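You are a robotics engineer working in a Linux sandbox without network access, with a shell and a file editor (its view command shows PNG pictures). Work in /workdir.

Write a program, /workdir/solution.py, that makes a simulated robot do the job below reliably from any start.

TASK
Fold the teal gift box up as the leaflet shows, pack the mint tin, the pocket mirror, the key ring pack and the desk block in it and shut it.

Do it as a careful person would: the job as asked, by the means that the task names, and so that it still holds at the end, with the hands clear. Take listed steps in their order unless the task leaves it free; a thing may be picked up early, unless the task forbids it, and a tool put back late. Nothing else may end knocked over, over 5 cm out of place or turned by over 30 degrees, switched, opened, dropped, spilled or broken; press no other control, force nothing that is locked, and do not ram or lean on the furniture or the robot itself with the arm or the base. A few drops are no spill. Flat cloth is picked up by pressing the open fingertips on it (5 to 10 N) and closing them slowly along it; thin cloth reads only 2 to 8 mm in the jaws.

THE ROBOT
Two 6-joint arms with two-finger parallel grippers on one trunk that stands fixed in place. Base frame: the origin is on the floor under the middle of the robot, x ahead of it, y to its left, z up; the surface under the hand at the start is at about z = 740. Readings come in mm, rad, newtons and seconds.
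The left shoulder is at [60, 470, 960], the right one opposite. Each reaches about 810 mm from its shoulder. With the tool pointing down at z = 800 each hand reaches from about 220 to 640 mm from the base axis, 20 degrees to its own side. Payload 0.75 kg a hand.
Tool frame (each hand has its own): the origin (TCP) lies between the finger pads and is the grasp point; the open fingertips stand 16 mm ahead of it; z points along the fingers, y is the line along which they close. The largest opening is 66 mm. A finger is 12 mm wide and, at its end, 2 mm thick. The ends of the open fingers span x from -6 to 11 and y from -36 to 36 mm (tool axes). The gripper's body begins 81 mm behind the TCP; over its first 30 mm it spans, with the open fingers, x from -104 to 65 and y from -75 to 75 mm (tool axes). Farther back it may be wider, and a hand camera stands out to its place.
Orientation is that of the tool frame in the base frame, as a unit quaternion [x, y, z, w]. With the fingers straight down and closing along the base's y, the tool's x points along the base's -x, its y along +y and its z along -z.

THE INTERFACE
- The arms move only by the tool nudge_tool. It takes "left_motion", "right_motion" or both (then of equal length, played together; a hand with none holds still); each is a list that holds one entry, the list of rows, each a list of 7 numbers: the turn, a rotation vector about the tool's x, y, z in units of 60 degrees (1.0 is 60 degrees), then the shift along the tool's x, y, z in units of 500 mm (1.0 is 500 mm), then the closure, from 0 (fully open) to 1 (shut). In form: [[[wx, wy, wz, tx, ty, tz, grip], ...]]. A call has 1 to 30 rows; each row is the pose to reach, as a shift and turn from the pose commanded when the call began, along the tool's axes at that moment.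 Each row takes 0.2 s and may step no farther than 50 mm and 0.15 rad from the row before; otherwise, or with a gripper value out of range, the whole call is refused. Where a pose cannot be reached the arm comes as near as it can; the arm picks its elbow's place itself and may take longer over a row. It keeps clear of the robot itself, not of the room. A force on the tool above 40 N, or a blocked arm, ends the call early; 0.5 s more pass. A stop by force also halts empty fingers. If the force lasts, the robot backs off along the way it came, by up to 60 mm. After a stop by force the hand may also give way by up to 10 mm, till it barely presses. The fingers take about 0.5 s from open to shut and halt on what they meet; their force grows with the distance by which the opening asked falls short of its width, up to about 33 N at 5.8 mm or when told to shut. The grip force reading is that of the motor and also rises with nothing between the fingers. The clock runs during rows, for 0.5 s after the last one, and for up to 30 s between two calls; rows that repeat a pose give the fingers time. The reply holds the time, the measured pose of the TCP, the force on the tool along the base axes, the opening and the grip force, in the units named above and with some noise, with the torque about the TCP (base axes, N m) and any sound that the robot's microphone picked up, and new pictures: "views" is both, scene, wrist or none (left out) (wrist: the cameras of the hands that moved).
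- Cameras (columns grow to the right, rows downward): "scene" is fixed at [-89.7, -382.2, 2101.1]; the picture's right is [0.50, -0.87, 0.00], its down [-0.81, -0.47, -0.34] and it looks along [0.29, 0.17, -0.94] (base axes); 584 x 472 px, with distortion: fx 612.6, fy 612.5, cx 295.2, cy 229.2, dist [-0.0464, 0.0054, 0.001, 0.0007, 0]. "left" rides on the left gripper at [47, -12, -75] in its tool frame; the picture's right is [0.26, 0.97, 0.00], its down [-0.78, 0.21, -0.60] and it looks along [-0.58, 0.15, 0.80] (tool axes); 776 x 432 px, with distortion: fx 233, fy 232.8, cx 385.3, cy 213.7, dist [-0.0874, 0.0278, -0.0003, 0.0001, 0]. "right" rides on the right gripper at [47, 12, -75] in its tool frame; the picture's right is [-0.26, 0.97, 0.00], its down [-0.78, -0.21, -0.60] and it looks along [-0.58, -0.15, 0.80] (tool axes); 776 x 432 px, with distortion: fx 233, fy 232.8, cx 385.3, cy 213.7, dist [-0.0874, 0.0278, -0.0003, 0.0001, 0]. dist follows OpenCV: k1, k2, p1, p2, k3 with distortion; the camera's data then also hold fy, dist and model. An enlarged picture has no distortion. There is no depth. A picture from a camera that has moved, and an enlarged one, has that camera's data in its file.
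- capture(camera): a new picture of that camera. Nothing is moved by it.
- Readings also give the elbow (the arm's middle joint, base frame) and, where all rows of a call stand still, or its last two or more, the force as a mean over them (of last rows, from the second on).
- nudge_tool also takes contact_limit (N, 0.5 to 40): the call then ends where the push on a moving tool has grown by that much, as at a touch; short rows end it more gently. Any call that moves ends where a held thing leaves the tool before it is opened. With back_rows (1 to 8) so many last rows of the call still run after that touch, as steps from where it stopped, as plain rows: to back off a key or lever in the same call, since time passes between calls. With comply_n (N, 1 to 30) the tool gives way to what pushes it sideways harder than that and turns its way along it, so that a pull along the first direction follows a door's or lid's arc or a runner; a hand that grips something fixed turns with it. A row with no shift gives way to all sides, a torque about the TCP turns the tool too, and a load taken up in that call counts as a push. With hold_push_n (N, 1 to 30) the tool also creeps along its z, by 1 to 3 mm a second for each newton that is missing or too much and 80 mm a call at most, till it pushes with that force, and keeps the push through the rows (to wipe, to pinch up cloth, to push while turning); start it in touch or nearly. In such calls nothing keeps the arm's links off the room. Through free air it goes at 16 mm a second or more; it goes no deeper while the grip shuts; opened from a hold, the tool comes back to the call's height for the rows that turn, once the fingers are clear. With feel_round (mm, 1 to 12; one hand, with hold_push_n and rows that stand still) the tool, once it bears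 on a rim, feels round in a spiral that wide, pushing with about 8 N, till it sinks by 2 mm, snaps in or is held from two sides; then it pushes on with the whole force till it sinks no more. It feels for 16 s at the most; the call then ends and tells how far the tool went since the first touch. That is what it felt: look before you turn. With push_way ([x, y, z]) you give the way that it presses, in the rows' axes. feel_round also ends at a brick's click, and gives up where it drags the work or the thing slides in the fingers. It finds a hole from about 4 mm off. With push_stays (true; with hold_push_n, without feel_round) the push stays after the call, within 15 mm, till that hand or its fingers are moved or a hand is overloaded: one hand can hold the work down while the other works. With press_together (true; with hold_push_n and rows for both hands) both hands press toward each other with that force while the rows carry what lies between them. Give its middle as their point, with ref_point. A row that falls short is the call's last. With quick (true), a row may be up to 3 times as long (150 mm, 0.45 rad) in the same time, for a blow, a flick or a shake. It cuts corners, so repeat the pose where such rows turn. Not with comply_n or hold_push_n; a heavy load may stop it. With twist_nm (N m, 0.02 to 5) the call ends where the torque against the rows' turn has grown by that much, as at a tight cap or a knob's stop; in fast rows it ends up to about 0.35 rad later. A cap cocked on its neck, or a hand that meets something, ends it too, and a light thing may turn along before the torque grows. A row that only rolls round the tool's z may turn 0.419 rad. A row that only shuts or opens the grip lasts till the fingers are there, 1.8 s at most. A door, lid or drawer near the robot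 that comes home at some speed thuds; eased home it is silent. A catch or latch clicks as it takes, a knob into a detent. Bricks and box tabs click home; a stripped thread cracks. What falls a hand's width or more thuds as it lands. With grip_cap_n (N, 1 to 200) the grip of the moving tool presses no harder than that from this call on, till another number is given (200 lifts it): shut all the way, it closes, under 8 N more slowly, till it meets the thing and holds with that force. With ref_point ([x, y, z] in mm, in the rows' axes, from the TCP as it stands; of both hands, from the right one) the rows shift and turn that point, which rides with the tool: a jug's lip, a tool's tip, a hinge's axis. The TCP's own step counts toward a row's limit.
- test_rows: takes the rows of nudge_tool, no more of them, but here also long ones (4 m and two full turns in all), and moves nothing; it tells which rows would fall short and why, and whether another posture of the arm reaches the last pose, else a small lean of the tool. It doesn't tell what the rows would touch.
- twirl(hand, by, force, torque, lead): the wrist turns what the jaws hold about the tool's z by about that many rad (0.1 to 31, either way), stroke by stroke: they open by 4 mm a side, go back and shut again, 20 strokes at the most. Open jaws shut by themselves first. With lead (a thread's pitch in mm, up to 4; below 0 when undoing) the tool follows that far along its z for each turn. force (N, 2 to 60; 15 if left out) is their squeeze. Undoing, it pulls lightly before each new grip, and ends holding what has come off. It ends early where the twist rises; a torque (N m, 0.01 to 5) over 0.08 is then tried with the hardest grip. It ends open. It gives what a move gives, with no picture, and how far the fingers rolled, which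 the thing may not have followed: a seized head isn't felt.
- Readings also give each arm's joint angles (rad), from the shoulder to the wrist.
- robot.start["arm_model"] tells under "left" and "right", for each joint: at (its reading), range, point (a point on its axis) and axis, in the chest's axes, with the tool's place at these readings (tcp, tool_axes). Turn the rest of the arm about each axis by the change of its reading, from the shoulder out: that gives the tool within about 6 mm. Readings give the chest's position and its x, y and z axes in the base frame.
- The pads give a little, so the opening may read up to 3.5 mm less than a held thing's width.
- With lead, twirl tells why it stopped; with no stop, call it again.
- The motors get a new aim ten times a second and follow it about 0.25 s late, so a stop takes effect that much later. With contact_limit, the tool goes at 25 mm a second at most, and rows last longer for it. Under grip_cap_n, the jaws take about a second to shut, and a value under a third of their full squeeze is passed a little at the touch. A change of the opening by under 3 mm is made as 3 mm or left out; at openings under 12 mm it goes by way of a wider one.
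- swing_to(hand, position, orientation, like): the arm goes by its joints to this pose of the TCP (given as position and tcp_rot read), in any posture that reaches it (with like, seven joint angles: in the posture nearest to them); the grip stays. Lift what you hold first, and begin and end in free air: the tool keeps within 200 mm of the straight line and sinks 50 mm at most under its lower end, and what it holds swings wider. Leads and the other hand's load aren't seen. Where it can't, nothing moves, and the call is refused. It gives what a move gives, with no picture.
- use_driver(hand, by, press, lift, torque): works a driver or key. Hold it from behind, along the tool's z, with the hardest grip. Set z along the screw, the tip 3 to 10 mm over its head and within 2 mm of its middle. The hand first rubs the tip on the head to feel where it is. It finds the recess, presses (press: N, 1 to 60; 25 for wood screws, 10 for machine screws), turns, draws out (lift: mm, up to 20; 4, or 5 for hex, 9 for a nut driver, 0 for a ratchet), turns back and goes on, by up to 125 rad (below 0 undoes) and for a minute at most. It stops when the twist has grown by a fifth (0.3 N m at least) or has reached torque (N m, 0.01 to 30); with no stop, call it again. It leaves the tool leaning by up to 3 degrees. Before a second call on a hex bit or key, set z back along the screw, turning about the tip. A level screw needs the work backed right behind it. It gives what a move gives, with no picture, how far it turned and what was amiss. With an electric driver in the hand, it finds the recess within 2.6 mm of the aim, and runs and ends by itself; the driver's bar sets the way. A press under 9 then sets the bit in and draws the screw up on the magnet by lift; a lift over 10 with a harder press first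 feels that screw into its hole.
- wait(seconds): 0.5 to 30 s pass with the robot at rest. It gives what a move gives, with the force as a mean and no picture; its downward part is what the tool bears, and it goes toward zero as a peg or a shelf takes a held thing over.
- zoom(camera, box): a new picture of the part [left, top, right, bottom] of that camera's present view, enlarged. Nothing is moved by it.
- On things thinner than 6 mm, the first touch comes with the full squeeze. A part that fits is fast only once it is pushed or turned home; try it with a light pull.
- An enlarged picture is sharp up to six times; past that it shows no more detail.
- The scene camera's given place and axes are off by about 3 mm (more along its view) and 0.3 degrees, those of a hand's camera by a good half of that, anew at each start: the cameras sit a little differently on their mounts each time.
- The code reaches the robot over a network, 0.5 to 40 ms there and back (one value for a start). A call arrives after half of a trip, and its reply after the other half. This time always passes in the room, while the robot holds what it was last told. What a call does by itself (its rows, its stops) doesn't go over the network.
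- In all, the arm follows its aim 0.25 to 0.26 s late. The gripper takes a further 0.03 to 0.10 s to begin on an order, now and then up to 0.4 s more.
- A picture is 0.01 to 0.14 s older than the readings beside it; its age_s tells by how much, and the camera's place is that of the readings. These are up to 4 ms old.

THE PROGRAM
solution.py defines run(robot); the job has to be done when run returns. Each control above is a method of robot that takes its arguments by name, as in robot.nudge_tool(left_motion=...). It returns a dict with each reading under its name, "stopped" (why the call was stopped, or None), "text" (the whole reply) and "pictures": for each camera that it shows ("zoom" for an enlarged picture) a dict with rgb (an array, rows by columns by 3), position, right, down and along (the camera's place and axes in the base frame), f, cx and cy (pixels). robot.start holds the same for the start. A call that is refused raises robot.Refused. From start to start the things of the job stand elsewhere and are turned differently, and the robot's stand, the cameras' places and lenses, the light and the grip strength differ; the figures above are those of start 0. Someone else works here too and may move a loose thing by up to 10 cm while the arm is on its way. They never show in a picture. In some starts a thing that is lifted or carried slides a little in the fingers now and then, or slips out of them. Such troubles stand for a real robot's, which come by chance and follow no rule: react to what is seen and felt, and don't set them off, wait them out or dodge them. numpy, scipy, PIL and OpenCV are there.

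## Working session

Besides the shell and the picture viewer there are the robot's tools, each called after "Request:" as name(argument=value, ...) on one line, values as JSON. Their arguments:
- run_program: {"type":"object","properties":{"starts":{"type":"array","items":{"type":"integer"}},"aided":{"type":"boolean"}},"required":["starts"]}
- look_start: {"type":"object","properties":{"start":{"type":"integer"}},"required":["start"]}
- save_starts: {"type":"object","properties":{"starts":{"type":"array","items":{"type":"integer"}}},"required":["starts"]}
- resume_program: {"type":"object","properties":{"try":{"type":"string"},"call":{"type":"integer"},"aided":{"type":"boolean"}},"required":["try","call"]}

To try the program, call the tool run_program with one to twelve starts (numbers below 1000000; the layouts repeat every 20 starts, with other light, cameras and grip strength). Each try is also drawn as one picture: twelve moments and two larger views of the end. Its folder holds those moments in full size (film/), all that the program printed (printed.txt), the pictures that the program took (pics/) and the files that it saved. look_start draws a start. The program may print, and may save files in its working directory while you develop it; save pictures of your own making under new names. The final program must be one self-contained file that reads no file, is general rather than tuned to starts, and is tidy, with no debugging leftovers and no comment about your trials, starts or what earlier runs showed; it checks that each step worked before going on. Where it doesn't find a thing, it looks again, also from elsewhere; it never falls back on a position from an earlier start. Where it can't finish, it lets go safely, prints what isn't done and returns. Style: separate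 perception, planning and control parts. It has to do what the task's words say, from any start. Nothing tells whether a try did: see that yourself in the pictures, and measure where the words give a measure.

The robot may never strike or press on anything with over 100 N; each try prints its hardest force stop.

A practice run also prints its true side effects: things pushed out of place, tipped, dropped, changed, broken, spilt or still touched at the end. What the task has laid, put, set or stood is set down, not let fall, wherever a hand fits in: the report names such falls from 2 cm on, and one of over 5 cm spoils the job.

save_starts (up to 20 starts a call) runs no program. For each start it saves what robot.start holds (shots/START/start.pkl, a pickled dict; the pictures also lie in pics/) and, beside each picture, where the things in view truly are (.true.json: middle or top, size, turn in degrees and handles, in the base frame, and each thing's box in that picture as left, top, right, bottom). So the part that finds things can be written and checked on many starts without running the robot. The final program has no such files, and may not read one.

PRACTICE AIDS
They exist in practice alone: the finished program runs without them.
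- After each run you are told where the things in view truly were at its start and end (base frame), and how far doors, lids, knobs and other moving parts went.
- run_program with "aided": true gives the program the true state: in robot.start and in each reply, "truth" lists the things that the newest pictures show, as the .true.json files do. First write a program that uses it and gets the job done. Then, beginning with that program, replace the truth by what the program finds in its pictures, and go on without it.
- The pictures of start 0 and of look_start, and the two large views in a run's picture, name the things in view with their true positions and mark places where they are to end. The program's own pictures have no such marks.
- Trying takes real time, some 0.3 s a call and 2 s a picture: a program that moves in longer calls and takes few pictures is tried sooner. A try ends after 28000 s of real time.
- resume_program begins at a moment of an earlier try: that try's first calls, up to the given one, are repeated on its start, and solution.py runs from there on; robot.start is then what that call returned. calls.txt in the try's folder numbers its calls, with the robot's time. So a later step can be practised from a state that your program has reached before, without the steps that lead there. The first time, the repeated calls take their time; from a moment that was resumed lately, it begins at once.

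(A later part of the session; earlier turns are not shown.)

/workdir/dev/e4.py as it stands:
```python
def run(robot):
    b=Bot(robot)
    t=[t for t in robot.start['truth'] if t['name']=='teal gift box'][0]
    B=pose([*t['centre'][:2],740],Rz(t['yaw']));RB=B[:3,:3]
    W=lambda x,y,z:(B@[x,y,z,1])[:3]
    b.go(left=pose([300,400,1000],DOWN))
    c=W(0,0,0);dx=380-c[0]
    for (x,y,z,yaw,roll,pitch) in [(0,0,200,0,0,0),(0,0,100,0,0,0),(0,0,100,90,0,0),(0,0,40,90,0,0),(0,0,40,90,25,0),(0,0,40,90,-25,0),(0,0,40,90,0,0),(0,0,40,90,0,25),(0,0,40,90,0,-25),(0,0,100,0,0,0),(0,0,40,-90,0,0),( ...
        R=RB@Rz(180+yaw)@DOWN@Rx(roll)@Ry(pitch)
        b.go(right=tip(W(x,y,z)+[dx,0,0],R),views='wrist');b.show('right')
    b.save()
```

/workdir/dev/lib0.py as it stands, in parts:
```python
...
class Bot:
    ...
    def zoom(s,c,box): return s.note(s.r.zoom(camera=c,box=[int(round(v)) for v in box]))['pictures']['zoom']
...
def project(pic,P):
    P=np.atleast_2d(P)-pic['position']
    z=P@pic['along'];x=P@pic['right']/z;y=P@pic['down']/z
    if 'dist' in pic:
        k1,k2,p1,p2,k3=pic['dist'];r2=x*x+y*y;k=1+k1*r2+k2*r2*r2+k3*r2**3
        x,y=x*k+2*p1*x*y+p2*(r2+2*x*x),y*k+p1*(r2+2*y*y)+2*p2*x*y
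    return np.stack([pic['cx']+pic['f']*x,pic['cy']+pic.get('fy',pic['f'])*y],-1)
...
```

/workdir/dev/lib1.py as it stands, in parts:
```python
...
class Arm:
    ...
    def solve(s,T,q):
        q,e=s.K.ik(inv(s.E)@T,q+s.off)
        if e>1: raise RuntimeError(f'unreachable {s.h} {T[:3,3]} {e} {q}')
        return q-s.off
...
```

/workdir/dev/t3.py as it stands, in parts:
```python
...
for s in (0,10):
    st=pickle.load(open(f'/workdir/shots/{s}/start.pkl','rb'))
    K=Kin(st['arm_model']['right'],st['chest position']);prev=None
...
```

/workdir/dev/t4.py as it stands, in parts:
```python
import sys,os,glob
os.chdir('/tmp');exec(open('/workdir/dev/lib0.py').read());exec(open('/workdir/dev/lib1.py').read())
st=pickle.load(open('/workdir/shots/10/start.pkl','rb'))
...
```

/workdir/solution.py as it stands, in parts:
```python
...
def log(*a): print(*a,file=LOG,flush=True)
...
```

View /workdir/pics/m.png

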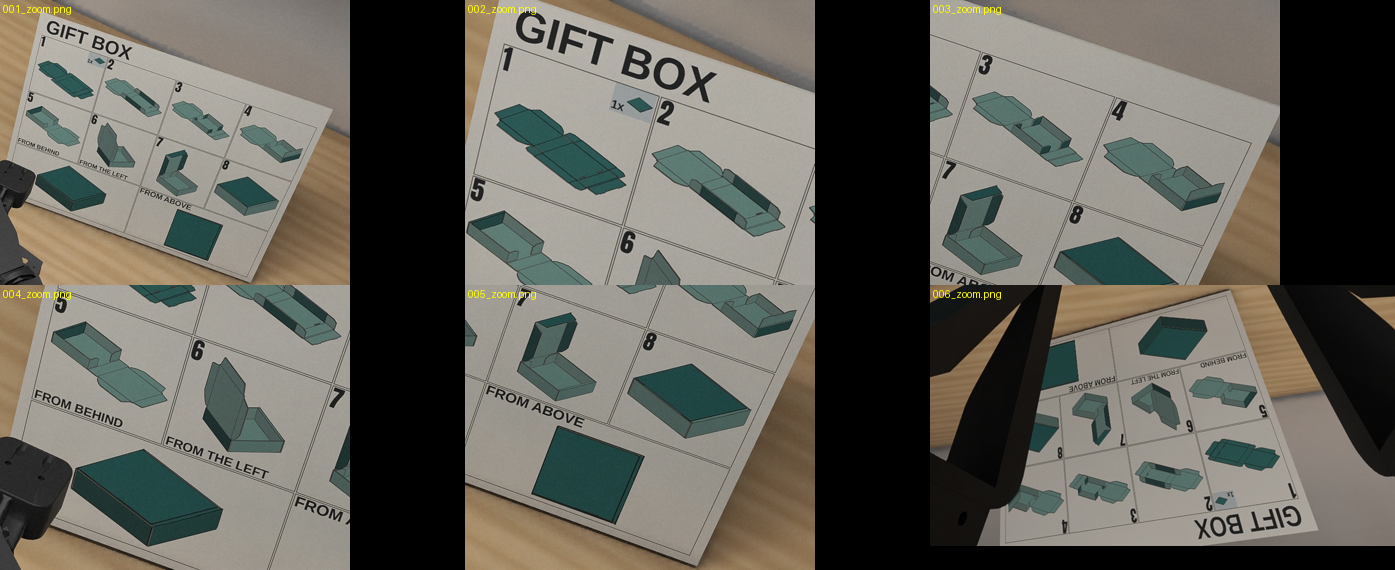

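View /workdir/runs/024_start10/film.png

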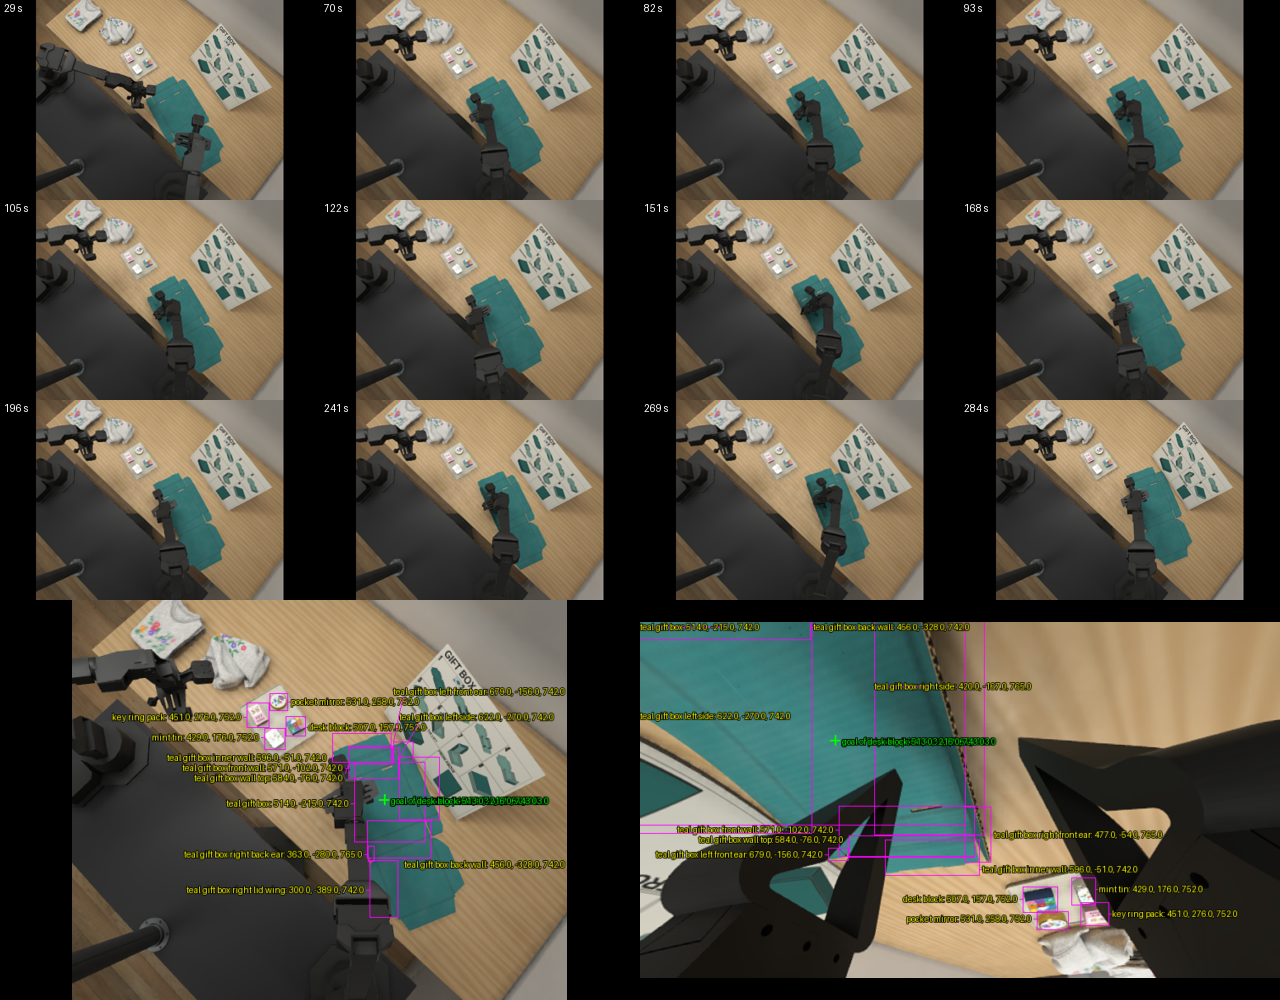

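```bash
cd /workdir; for d in runs/0{07_start0,07_start10,07_start14,16_start10,22_start10,23_start10,24_start10}; do echo $d $(stat -c '%y' $d/solution.py | cut -c12-19) $(stat -c '%y' $d/film.png | cut -c12-19) $(tail -1 $d/calls.txt) $(ls $d/pics/*.png | wc -l); done; stat -c '%y %n' dev/e1[2-4].py dev/e4.py; cat runs/024_start10/out.txt | cut -c1-220 | head -40; cat runs/024_start10/printed.txt | tail -5; python3 - <<'E'
import pickle
L=pickle.load(open('/workdir/runs/024_start10/log.pkl','rb'))
print([k for k in L[0]])
d=pickle.load(open('/workdir/shots/10/start.pkl','rb'))
print(d['text'][:1500]);print(d['arm_model']['right'])
print({k:v for k,v in d['pictures']['scene'].items() if k!='rgb'})
E
```

```text
runs/007_start0 07:54:55 00:00:00 15 28.3 s nudge_tool 17
runs/007_start10 07:54:53 00:00:00 15 27.8 s nudge_tool 17
runs/007_start14 07:54:56 00:00:00 15 27.7 s nudge_tool 17
runs/016_start10 08:36:29 00:00:00 27 31.0 s swing_to 15
runs/022_start10 08:52:01 00:00:00 79 98.3 s nudge_tool 11
runs/023_start10 08:56:00 00:00:00 161 148.7 s zoom 54
runs/024_start10 09:02:23 00:00:00 195 284.5 s zoom 60
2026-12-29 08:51:51.652172115 +0000 dev/e12.py
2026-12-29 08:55:50.033016905 +0000 dev/e13.py
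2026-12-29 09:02:12.575176518 +0000 dev/e14.py
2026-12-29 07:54:38.665894414 +0000 dev/e4.py
resumed /workdir/runs/016_start10/ck_cal.pkl
right side from 0 roll 12 hold 30 S 15 w 53.7 53.1 43.2 ang 0.2 0.0 0.0 0.0
     {} [([406.0, -191.0, 741.0], 162.0, 0)]
right side from 0.0 roll 25 hold 0 S 15 w 53.7 51.6 42.3 ang 0.2 -0.0 -0.0 0.0
     {} [([408.0, -191.0, 741.0], 162.0, 0)]
right side from 0.0 roll 25 hold 0 S 15 w 53.7 52.5 40.8 ang 0.2 3.0 3.0 3.0
     {'right side': 3.0} [([410.0, -191.0, 742.0], 162.0, 0)]
right side from 3.0 roll 25 hold 10 S 15 w 53.6 52.5 46.2 ang 3.3 29.1 29.6 12.7
     {'right side': 12.7} [([416.0, -193.0, 742.0], 161.0, 0)]
right side from 12.7 roll 45 hold 0 S 15 w 52.5 52.2 45.0 ang 12.8 60.8 60.9 29.3
     {'right side': 29.3} [([423.0, -192.0, 742.0], 160.0, 0)]
right side from 29.3 roll 45 hold 10 S 15 w 47.3 37.2 35.1 ang 40.6 87.3 87.5 50.3
     {'right side': 50.3} [([429.0, -193.0, 741.0], 160.0, 0)]
CKPT half 155.6
right side from 50.3 roll 0 hold 0 S 25 w 3 1.8 1.8 ang 86.3 88.8 88.8 50.8
     {'right side': 50.8} [([434.0, -194.0, 742.0], 159.0, 0)]
right side from 50.8 roll 0 hold 10 S 25 w 3 1.8 1.8 ang 86.1 88.4 88.7 51.3
     {'right side': 51.3} [([440.0, -196.0, 742.0], 159.0, 0)]
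right side from 51.3 roll 20 hold 0 S 25 w 3 1.8 2.4 ang 86.7 103.2 103.3 55.9
     {'right side': 55.9, 'left side': 0.6} [([461.0, -201.0, 742.0], 156.0, 0)]
right side from 55.9 roll 20 hold 30 S 25 w 3 1.8 1.8 ang 86.7 103.2 108.7 63.8
     {'right side': 63.7, 'left side': 0.6} [([478.0, -207.0, 742.0], 154.0, 0)]
right side from 63.7 roll 35 hold 0 S 25 w 3 2.1 6.6 ang 86.6 112.0 112.1 65.2
     {'right side': 65.1, 'left side': 1.2} [([498.0, -213.0, 742.0], 152.0, 0)]
right side from 65.1 roll 35 hold 10 S 25 w 3 1.8 2.4 ang 87.4 112.6 119.1 70.1
     {'right side': 70.0, 'left side': 0.8} [([514.0, -215.0, 742.0], 153.0, 0)]
CKPT side 284.5
['stopped', 'time_s', 'left_position', 'left_tcp_rot', 'left_force', 'left_moment', 'left_grip_width', 'left_gripper_force', 'left_joint angles', 'left_elbow', 'right_position', 'right_tcp_rot', 'right_force', 'right_moment', 'right_grip_width', 'right_gripper_force', 'right_joint angles', 'right_elbow', "right joints allow a turn about the tool's z of", 'chest position', 'chest axes', 'truth', 'pictures', 'cmd']
time_s: 0.0
left_position: [372.6, 289.6, 1029.5]
left_tcp_rot: [0.002, 1.0, 0.003, -0.008]
left_force: [0.7, 0.2, 0.2]
left_moment: [0.0, -0.01, -0.01]
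left_grip_width: 66.0
left_gripper_force: 0.1
left_joint angles: [0.524, 0.021, 0.0, 1.648, 0.002, 1.491, 0.52]
left_elbow: [117.0, 436.9, 1258.9]
right_position: [335.9, -107.7, 1022.1]
right_tcp_rot: [-0.003, 1.0, -0.009, -0.007]
right_force: [-0.8, 0.2, 0.3]
right_moment: [-0.02, 0.05, 0.0]
right_grip_width: 66.0
right_gripper_force: 0.1
right_joint angles: [0.92, 0.354, 0.0, 1.213, 0.0, 1.597, 0.915]
right_elbow: [157.1, -343.2, 1221.1]
chest position: [-0.0, -0.1, 960.0]
chest axes: [[1.0, 0.0, 0.0], [0.0, 1.0, 0.0], [0.0, 0.0, 1.0]]
{'at': [0.92014, 0.35378, 0.0, 1.21283, 0.00052, 1.5975, 0.91473], 'range': [[-3.05433, 3.05433], [-1.81514, 1.22173], [0.0, 0.0], [0.03491, 3.10669], [-3.05433, 3.05433], [-1.8326, 2.19911], [-3.05433, 3.05433]], 'point': [[60.0, -470.0, -48.0], [60.0, -470.0, 0.0], [60.0, -470.0, 0.0], [156.8, -342.8, 260.8], [277.9, -183.7, 261.6], [338.5, -104.1, 262.0], [337.1, -106.0, 157.3]], 'axis': [[0.0, 0.0, 1.0], [-0.7957, 0.6057, 0.0], [0.0, 0.0, 0.0], [-0.7957, 0.6057, 0.0], [0.6057, 0.7957, 0.0042], [-0.7957, 0.6057, 0.0005], [-0.014, -0.0176, -0.9997]], 'slides': [False, False, False, False, False, False, False], 'tcp': [335.8, -107.7, 62.3], 'tool_axes': [[-0.9999, -0.0046, 0.0133], [-0.0048, 0.9998, -0.0176], [-0.0132, -0.0176, -0.9998]]}
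{'position': array([ 235.9, -208. , 1830.6]), 'right': array([ 0.6798, -0.7334,  0.    ]), 'down': array([-0.7194, -0.6667, -0.1949]), 'along': array([ 0.143 ,  0.1325, -0.9808]), 'f': 416.0, 'cx': 295.2, 'cy': 229.2, 'fy': 416.0, 'dist': array([-0.0464,  0.0054,  0.001 ,  0.0007,  0.    ]), 'model': 'radial', 'age_s': 0.088}
```

```bash
cd /workdir; cat > dev/top.py <<'E'
import pickle,numpy as np,cv2,sys
exec(open('/workdir/dev/lib0.py').read())
ims=[]
for s in range(20):
    pic=pickle.load(open(f'/workdir/shots/{s}/start.pkl','rb'))['pictures']['scene']
    X,Y=np.meshgrid(np.arange(800,80,-3.),np.arange(450,-800,-3.),indexing='ij')
    u=project(pic,np.stack([X.ravel(),Y.ravel(),740+0*X.ravel()],1)).reshape(*X.shape,2).astype(np.float32)
    im=cv2.remap(pic['rgb'],u,None,cv2.INTER_LINEAR)
    for x in (200,350,500): im[int((800-x)/3),::4]=(255,0,0)
    for y in (0,-200,-600): im[::4,int((450-y)/3)]=(255,0,0)
    cv2.putText(im,str(s),(3,16),0,.6,(255,255,0),2);ims.append(im)
W=np.vstack([np.hstack(ims[i:i+4]) for i in range(0,20,4)])
cv2.imwrite('/workdir/pics/m.png',W[...,::-1])
E
python3 dev/top.py
```

```text
(no output)
```

View /workdir/pics/m.png

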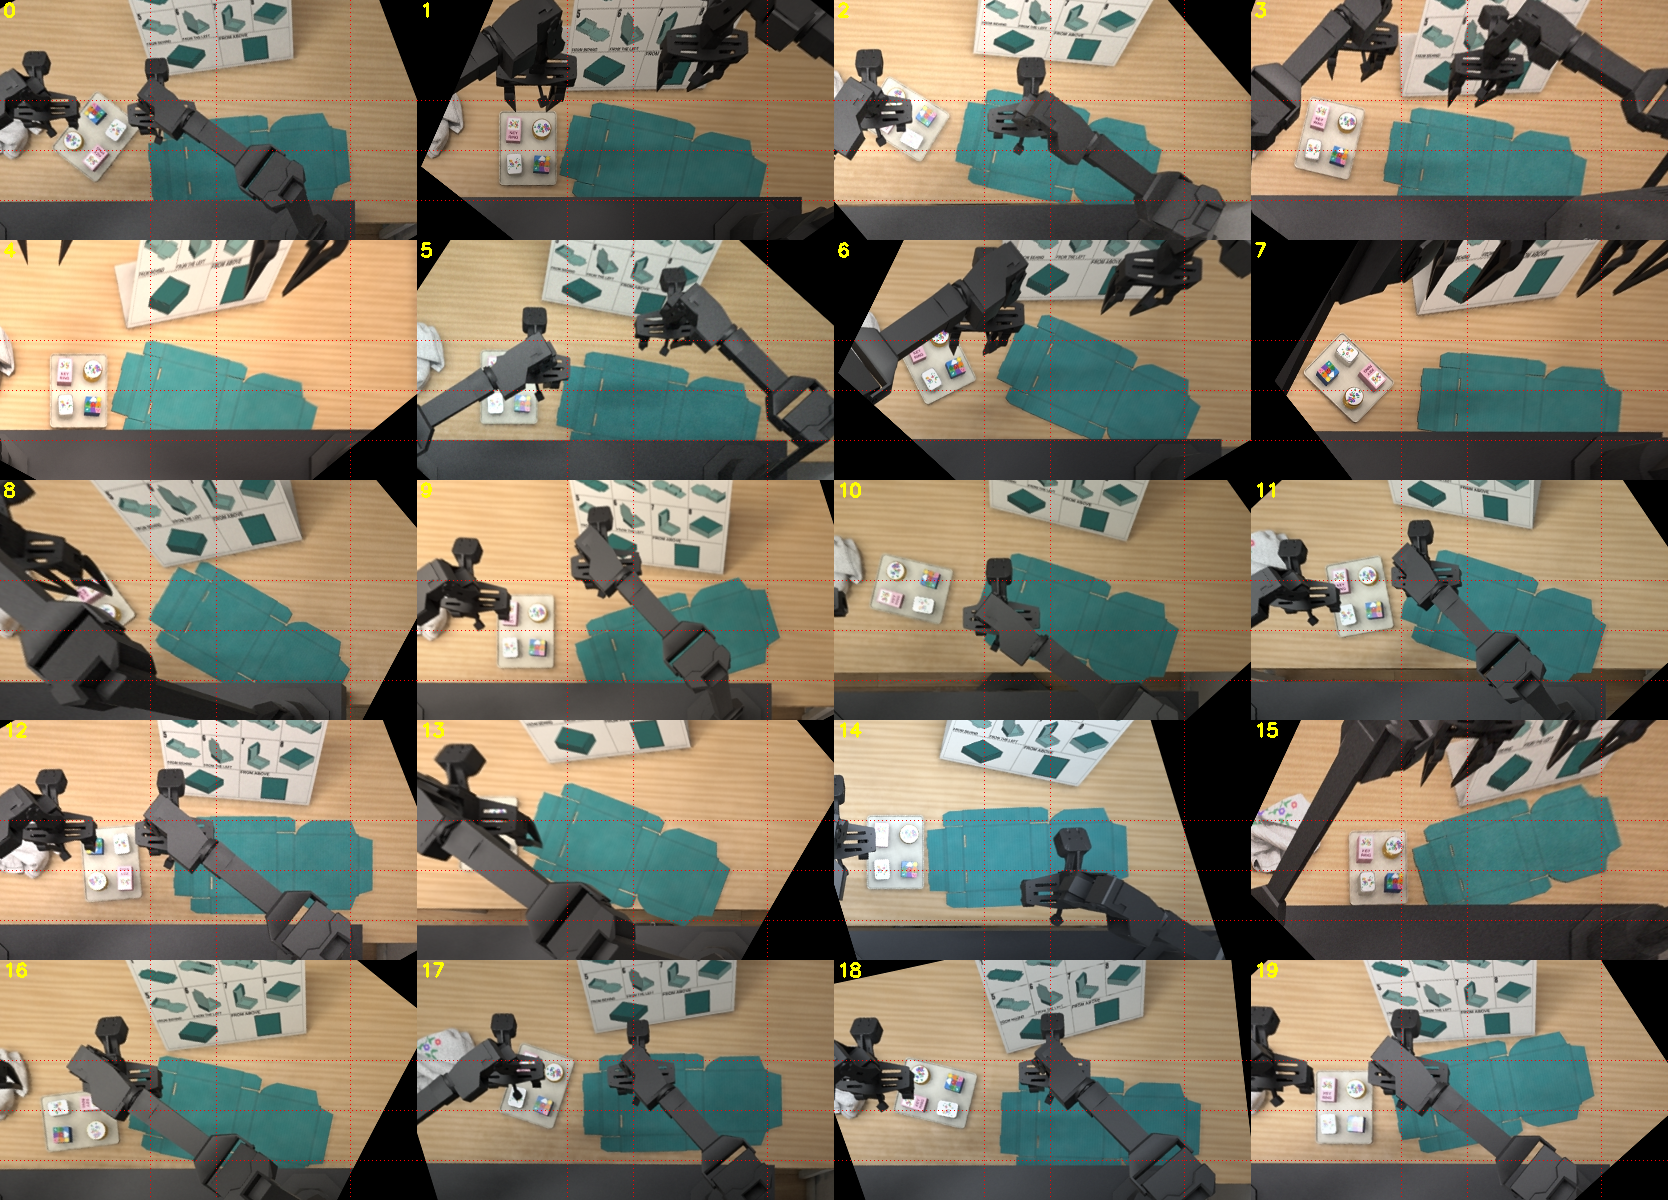

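```bash
mkdir -p /workdir/src; cd /workdir; cat > src/10_geometry.py <<'E'
"""Fold the teal gift box, pack the four items in it and shut it.

Lengths are in mm, forces in N, angles in degrees (joint angles in rad).
Parts: geometry, the box model, perception, planning, control and the job.
"""
import math
from collections import namedtuple

import cv2
import numpy as np
from scipy.optimize import least_squares
from scipy.spatial.transform import Rotation

# ============================================================================
# Geometry
# ============================================================================

TABLE = 740.0
X, Y, UP = np.eye(3)
inv = np.linalg.inv
norm = np.linalg.norm


def sin(degrees):
    return math.sin(math.radians(degrees))


def cos(degrees):
    return math.cos(math.radians(degrees))


def wrap(degrees):
    return (degrees + 180) % 360 - 180


def unit(vector):
    return np.asarray(vector, float) / norm(vector)


def heading(vector):
    return math.degrees(math.atan2(vector[1], vector[0]))


def from_rotvec(vector):
    return cv2.Rodrigues(np.asarray(vector, float))[0]


def to_rotvec(rotation):
    return Rotation.from_matrix(rotation).as_rotvec()


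def turn(axis, degrees):
    return from_rotvec(unit(axis) * math.radians(degrees))


def pose(position, rotation):
    result = np.eye(4)
    result[:3, :3], result[:3, 3] = rotation, position
    return result


def table_pose(x, y, yaw):
    return pose([x, y, TABLE], turn(UP, yaw))


def about(point, rotation):
    """The motion that applies a rotation about a point."""
    return pose(point - rotation @ point, rotation)


def twist(vector):
    return pose(vector[:3], from_rotvec(vector[3:]))


def shifted(frame, offset):
    return pose(frame[:3, 3] + offset, frame[:3, :3])


def apply(frame, points):
    return np.asarray(points, float) @ frame[:3, :3].T + frame[:3, 3]


def blend(start, end, share):
    swing = to_rotvec(start[:3, :3].T @ end[:3, :3])
    return pose(start[:3, 3] + (end[:3, 3] - start[:3, 3]) * share,
                start[:3, :3] @ from_rotvec(swing * share))


def gap(start, end):
    """Distance (mm) and turn (rad) between two poses."""
    return (norm(end[:3, 3] - start[:3, 3]),
            norm(to_rotvec(start[:3, :3].T @ end[:3, :3])))

E
cat > src/20_box.py <<'E'

# ============================================================================
# The box model
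#
# Box frame: the origin is on the table under the middle of the base, +y runs
# toward the lid and +x toward the right side. Outlines are those of the flat
# blank, counter-clockwise from the crease; a fold angle is 0 when flat.
# ============================================================================

CARD = 3.0
Panel = namedtuple('Panel', 'parent crease outward width outline')


def make_panel(parent, outline):
    """A panel whose crease runs from the outline's last point to its first."""
    outline = np.array([[x, y, 0.0] for x, y in outline])
    crease = (outline[0] + outline[-1]) / 2 + UP * CARD / 2
    outward = unit(np.cross(UP, outline[0] - outline[-1]))
    width = ((outline - crease) @ outward).max()
    return Panel(parent, crease, outward, width, outline)


def make_panels():
    def mirrored(outline):
        return [(-x, y) for x, y in outline[::-1]]

    def symmetric(half):
        return half + mirrored(half)

    panels = {'base': make_panel(None, symmetric([(96.5, -101.5), (96.5, 101.5)]))}
    for name, parent, half in (
            ('front wall', 'base', [(-97.8, -101.5), (-97.8, -151.6)]),
            ('wall top', 'front wall', [(-93.8, -151.6), (-93.8, -158)]),
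            ('inner wall', 'wall top', [(-93.8, -158), (-90.7, -205.6)]),
            ('back wall', 'base', [(97.8, 101.5), (97.8, 153.2)]),
            ('lid', 'back wall', [(91.6, 153.2), (91.6, 346)]),
            ('lid flap', 'lid', [(87, 346), (75.6, 388)])):
        panels[name] = make_panel(parent, symmetric(half))
    for name, parent, outline in (
            ('side', 'base', [(96.5, -98), (146.2, -98), (146.2, 98), (96.5, 98)]),
            ('front ear', 'side', [(99.2, -98), (99.2, -157.2), (134, -157.2),
                                   (144, -136.8), (144, -98)]),
            ('back ear', 'side', [(144, 98), (144, 136.8), (134, 156.4),
                                  (99.2, 156.4), (99.2, 98)]),
            ('lid wing', 'lid', [(91.6, 159), (105, 165), (118, 178), (134, 204.8),
                                 (134, 322.8), (91.6, 339)])):
        for hand, points in (('right ', outline), ('left ', mirrored(outline))):
            panels[hand + name] = make_panel(
                hand + parent if parent == 'side' else parent, points)
    return panels


PANELS = make_panels()


class Box:
    """Where the box stands and how far each crease is folded."""

    def __init__(self, frame, angles=None):
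        self.frame = frame
        self.angles = dict(angles or {name: 0.0 for name in PANELS})

    def point(self, x, y, z=CARD):
        return apply(self.frame, [x, y, z])

    def direction(self, vector):
        return self.frame[:3, :3] @ vector

    def panel_frames(self, **folds):
        """For each panel, the motion that takes it from the flat blank to the world."""
        angles = {**self.angles, **folds}
        frames = {'base': self.frame}
        for name, panel in PANELS.items():
            if panel.parent:
                fold = turn(np.cross(panel.outward, UP), angles[name])
                frames[name] = frames[panel.parent] @ about(panel.crease, fold)
        return frames

    def crease(self, name):
        """Middle of a crease and the way that its panel points when unfolded."""
        panel = PANELS[name]
        parent = self.panel_frames()[panel.parent]
        return apply(parent, panel.crease), parent[:3, :3] @ panel.outward


def springback(angle):
    """The angle at which a crease stays after it was held at the given one."""
    return max(0.0, 0.65 * (angle - 10))

E
cat > src/50_control.py <<'E'

# ============================================================================
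# Control
# ============================================================================

class Stopped(Exception):
    """A motion could not be planned or ended before its last row."""


class Chain:
    """Kinematics of one arm, from the model that the robot reports."""
    JOINTS = [0, 1, 3, 4, 5, 6]

    def __init__(self, model, chest):
        def column(key):
            return np.array(model[key], float)[self.JOINTS]

        self.rest, self.limits = column('at'), column('range')
        self.points = column('point') + chest
        self.axes = np.array([unit(axis) for axis in column('axis')])
        tool = Rotation.from_matrix(np.array(model['tool_axes']).T).as_matrix()
        self.tool = pose(np.array(model['tcp']) + chest, tool)

    def links(self, joints):
        """The tool's pose, and a point on each joint's axis with that axis."""
        frame, points, axes = np.eye(4), [], []
        for point, axis, angle in zip(self.points, self.axes, joints - self.rest):
            points.append(frame[:3, :3] @ point + frame[:3, 3])
            axes.append(frame[:3, :3] @ axis)
            frame = frame @ about(point, from_rotvec(axis * angle))
        return frame @ self.tool, np.array(points), np.array(axes)

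    def forward(self, joints):
        return self.links(joints)[0]

    def jacobian(self, joints):
        tool, points, axes = self.links(joints)
        return tool, np.vstack([np.cross(axes, tool[:3, 3] - points).T, axes.T])

    def weight_torques(self, joints):
        tool, points, axes = self.links(joints)
        masses = ((0.8, (points[1] + points[2]) / 2, 2),
                  (0.7, (points[2] + points[4]) / 2, 3),
                  (0.9, 0.55 * points[4] + 0.45 * tool[:3, 3] - 8 * tool[:3, 0], 6))
        torques = np.zeros(6)
        for mass, centre, carriers in masses:
            moments = np.cross(centre - points, -9.81e-3 * mass * UP)
            torques[:carriers] += (axes * moments).sum(1)[:carriers]
        return torques

    def inverse(self, goal, joints):
        """The joint angles near the given ones that reach a pose, or None."""
        scale = np.array([1, 1, 1, 200, 200, 200.0])
        for _ in range(60):
            tool, jacobian = self.jacobian(joints)
            swing = to_rotvec(goal[:3, :3] @ tool[:3, :3].T)
            error = np.r_[goal[:3, 3] - tool[:3, 3], swing] * scale
            if norm(error) < 0.05:
                return joints
            jacobian *= scale[:, None]
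            change = np.linalg.solve(jacobian.T @ jacobian + 100 * np.eye(6), jacobian.T @ error)
            joints = np.clip(joints + change * min(1, 0.4 / np.abs(change).max()), *self.limits.T)
        return None

    def posture(self, goal):
        """The elbow-up joint angles that reach a pose, or None."""
        azimuth = math.radians(heading(goal[:3, 3] - self.points[0]))
        yaw = math.radians(heading(np.cross(goal[:3, 1], UP)))
        roll = np.clip((azimuth - yaw + math.pi) % math.tau - math.pi, -2.9, 2.9)
        return self.inverse(goal, np.array([azimuth, 0.4, 1.3, 0, 1.5, roll]))


class Hand:
    """One arm: turns wanted poses and pushes into poses to command.

    The joints are soft and have friction, so each command leads its aim by the
    friction lag, the sag under the arm's weight and the give under the push.
    """
    LAG = np.radians([0.28, 0.75, 0.45, 0.22, 0.22, 0.4])
    SAG = np.radians([0, 0.19, 0.11, 0, 0, 0])
    GIVE = np.radians([0.55, 0.2, 0.25, 0.57, 0.57, 1.0])

    def __init__(self, side, start):
        self.side = side
        self.chain = Chain(start['arm_model'][side], np.array(start['chest position']))
        self.offsets = np.zeros(6)
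        self.mount = np.eye(4)
        self.read(start)
        self.opening = self.width
        self.forget_command()

    def read(self, reply):
        rotation = Rotation.from_quat(reply[self.side + '_tcp_rot']).as_matrix()
        self.reading = pose(reply[self.side + '_position'], rotation)
        coarse = np.array(reply[self.side + '_joint angles'])[Chain.JOINTS]
        fine = self.chain.inverse(self.reading, coarse)
        self.joints = coarse if fine is None else fine
        self.width = reply[self.side + '_grip_width']
        self.force = np.array(reply[self.side + '_force'])

    def forget_command(self):
        """After a stop the robot's command is the pose that it reads."""
        self.command, self.aim = self.reading, self.joints
        self.lead, self.give, self.bias, self.wrench = np.zeros((4, 6))

    @property
    def tool(self):
        return self.chain.forward(self.joints + self.offsets)

    @property
    def aimed_tool(self):
        return self.chain.forward(self.aim + self.offsets)

    def posture(self, goal):
        joints = self.chain.posture(goal)
        if joints is None:
            raise Stopped(f'the {self.side} hand cannot reach {goal[:3, 3].round()}')
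        return joints - self.offsets

    def aim_at(self, joints, wrench):
        jacobian = self.chain.jacobian(joints)[1]
        give = self.GIVE * (jacobian.T @ (wrench * [1e-3, 1e-3, 1e-3, 1, 1, 1]))
        travel = joints + give - self.aim - self.give
        self.lead = np.clip(self.lead + travel / math.radians(0.15), -1, 1)
        self.aim, self.give, self.wrench = joints, give, wrench
        return self.row()

    def row(self):
        sag = self.SAG * self.chain.weight_torques(self.aim)
        joints = self.aim + self.give + self.lead * self.LAG - sag + self.bias
        return self.chain.forward(joints), self.opening

    def rows_needed(self, step, pace):
        distance, angle = gap(self.aimed_tool, step.tool)
        push = norm(step.wrench[:3] - self.wrench[:3])
        return max(step.rows, math.ceil(max(distance / pace, angle * 300 / pace, push / 8) - 1e-3))

    def rows_to(self, step, count):
        start, wrench, opening = self.aimed_tool, self.wrench, self.opening
        rows = []
        for share in np.arange(1, count + 1) / count:
            joints = self.chain.inverse(blend(start, step.tool, share), self.aim + self.offsets)
            if joints is None:
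                raise Stopped(f'the {self.side} hand cannot reach {step.tool[:3, 3].round()}')
            if step.opening is not None:
                self.opening = opening + (step.opening - opening) * share
            rows.append(self.aim_at(joints - self.offsets, wrench + (step.wrench - wrench) * share))
        return rows

    def rows_by_joints(self, goal):
        start, end = self.aim, self.posture(goal)
        distance, angle = gap(self.aimed_tool, goal)
        count = math.ceil(max(distance / 38, angle / 0.12, np.abs(end - start).max() / 0.13, 1))
        return [self.aim_at(start + (end - start) * share, np.zeros(6))
                for share in np.arange(1, count + 1) / count]

    def trim_row(self):
        """A row that takes out what the joints still miss of their aim."""
        error = self.aim - self.joints
        off = np.abs(error) > np.radians([0.1, 0.1, 0.12, 0.25, 0.25, 0.4])
        engaged = np.abs(self.lead) > 0.99
        short = engaged & (np.sign(error) == np.sign(self.lead))
        self.bias = self.bias + off * error * np.where(short, 0.8, 0.5 * engaged)
        self.lead = np.where(off & ~short, np.sign(error), self.lead)
        return self.row()


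class Rig:
    """Both arms and the cameras behind the robot's interface."""

    def __init__(self, robot):
        self.robot = robot
        self.hands = {side: Hand(side, robot.start) for side in ('left', 'right')}

    def note(self, reply):
        for hand in self.hands.values():
            if hand.side + '_position' in reply:
                hand.read(reply)
        return reply

    def move(self, pace=30, **plans):
        """Play lists of steps, given under 'left' and 'right', at up to pace mm a row."""
        options = {key: plans.pop(key) for key in list(plans) if key not in self.hands}
        before = {side: dict(vars(self.hands[side])) for side in plans}
        rows = {side: [] for side in plans}
        try:
            for steps in zip(*plans.values()):
                moves = [(self.hands[side], step) for side, step in zip(plans, steps)]
                count = max(hand.rows_needed(step, pace) for hand, step in moves)
                for hand, step in moves:
                    rows[hand.side] += hand.rows_to(step, count)
        except Stopped:
            for side, state in before.items():
                vars(self.hands[side]).update(state)
            raise
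        self.send(rows, **options)

    def send(self, rows, **options):
        tracks = [self.split_long_rows(rows)[side] for side in rows]
        for first in range(0, len(tracks[0]), 30):
            motions = {}
            for side, track in zip(rows, tracks):
                hand, part = self.hands[side], track[first:first + 30]
                motions[side + '_motion'] = [[self.encode(inv(hand.command) @ tool, opening)
                                              for tool, opening in part]]
                hand.command = part[-1][0]
            reply = self.note(self.robot.nudge_tool(**motions, **options))
            if reply['stopped'] or 'out of reach' in reply['text']:
                for side in rows:
                    self.hands[side].forget_command()
                raise Stopped(reply['stopped'] or 'out of reach')

    def split_long_rows(self, rows):
        last = {side: self.hands[side].command for side in rows}
        result = {side: [] for side in rows}
        for together in zip(*rows.values()):
            gaps = [gap(last[side], tool) for side, (tool, _) in zip(rows, together)]
            count = max(1, math.ceil(max(max(d / 49, a / 0.148) for d, a in gaps)))
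            for side, (tool, opening) in zip(rows, together):
                result[side] += [(blend(last[side], tool, (i + 1) / count), opening)
                                 for i in range(count)]
                last[side] = tool
        return result

    @staticmethod
    def encode(change, opening):
        row = np.r_[to_rotvec(change[:3, :3]) / (math.pi / 3), change[:3, 3] / 500,
                    np.clip(1 - opening / MAX_OPENING, 0, 1)]
        return [float(value) for value in row]

    def travel(self, side, goal, opening=None, height=TRAVEL_HEIGHT):
        """Go to a pose through free air, by way of the given height over the table."""
        hand = self.hands[side]
        rows, start = [], hand.aimed_tool
        hand.posture(goal)
        far = norm((goal - start)[:2, 3]) > 40 or gap(start, goal)[1] > 0.35
        if far and start[2, 3] < TABLE + height - 5:
            step = Step(shifted(start, UP * (TABLE + height - start[2, 3])))
            rows += hand.rows_to(step, hand.rows_needed(step, 35))
        if opening is not None:
            hand.opening = opening
        if far and goal[2, 3] < TABLE + height - 5:
            rows += hand.rows_by_joints(shifted(goal, UP * (TABLE + height - goal[2, 3])))
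        rows += hand.rows_by_joints(goal)
        self.send({side: rows + rows[-1:] * 2})
        if gap(hand.tool, goal)[0] > 8:
            self.anchor(side)

    def anchor(self, side):
        """Make the robot's command equal the one that is kept here (in free air)."""
        hand = self.hands[side]
        hand.bias = np.zeros(6)
        hand.command = hand.row()[0]
        self.note(self.robot.swing_to(
            hand=side, position=hand.command[:3, 3].tolist(),
            orientation=Rotation.from_matrix(hand.command[:3, :3]).as_quat().tolist(),
            like=np.insert(hand.aim, 2, 0).tolist()))

    def trim(self, side):
        self.send({side: [self.hands[side].trim_row()]})

    def wait(self, seconds):
        self.note(self.robot.wait(seconds=seconds))

    def picture(self, camera):
        return self.note(self.robot.capture(camera=camera))['pictures'][camera]

    def enlarged(self, camera, window):
        reply = self.robot.zoom(camera=camera, box=[int(round(edge)) for edge in window])
        return self.note(reply)['pictures']['zoom']

E
python3 - <<'E'
exec(open('/workdir/src/10_geometry.py').read());exec(open('/workdir/src/20_box.py').read())
for n,p in PANELS.items(): print(n,p.parent,p.crease,p.outward.round(2),round(p.width,1))
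E
python3 - <<'E'
import pickle
L=pickle.load(open('/workdir/runs/016_start10/log.pkl','rb')) if __import__('os').path.exists('/workdir/runs/016_start10/log.pkl') else None
print([ (k) for k in L[1]] if L else None)
L=pickle.load(open('/workdir/runs/024_start10/log.pkl','rb'))
for l in L[:8]: print(len(l),'left_position' in l, list(l.get('pictures',{})))
E
cat /workdir/runs/016_start10/out.txt | head -12 | cut -c1-200
```

```text
base None [   0.  -101.5    1.5] [0. 1. 0.] 203.0
front wall base [   0.  -101.5    1.5] [ 0. -1.  0.] 50.1
wall top front wall [   0.  -151.6    1.5] [ 0. -1.  0.] 6.4
inner wall wall top [   0.  -158.     1.5] [ 0. -1.  0.] 47.6
back wall base [  0.  101.5   1.5] [0. 1. 0.] 51.7
lid back wall [  0.  153.2   1.5] [0. 1. 0.] 192.8
lid flap lid [  0.  346.    1.5] [0. 1. 0.] 42.0
right side base [96.5  0.   1.5] [ 1.  0. -0.] 49.7
left side base [-96.5   0.    1.5] [-1.  0.  0.] 49.7
right front ear right side [121.6 -98.    1.5] [ 0. -1.  0.] 59.2
left front ear left side [-121.6  -98.     1.5] [ 0. -1.  0.] 59.2
right back ear right side [121.6  98.    1.5] [0. 1. 0.] 58.4
left back ear left side [-121.6   98.     1.5] [0. 1. 0.] 58.4
right lid wing lid [ 91.6 249.    1.5] [ 1.  0. -0.] 42.4
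left lid wing lid [-91.6 249.    1.5] [-1.  0.  0.] 42.4
None
24 True []
24 True []
24 True []
26 True []
5 False ['zoom']
24 True []
5 False ['zoom']
25 True []
cal [ 0.02  0.09 -0.25  0.17  0.04  0.2 ] [ 0.68 -0.33 -1.21] [ 0.7   0.08  0.11 -2.1  -1.04  2.93] [ 0.18 -1.85  0.67] [-0.58 -0.46] -0.10523860153273704
[0.28 0.56 0.42] [0.15 0.06 0.06]
CKPT cal 31.0
```

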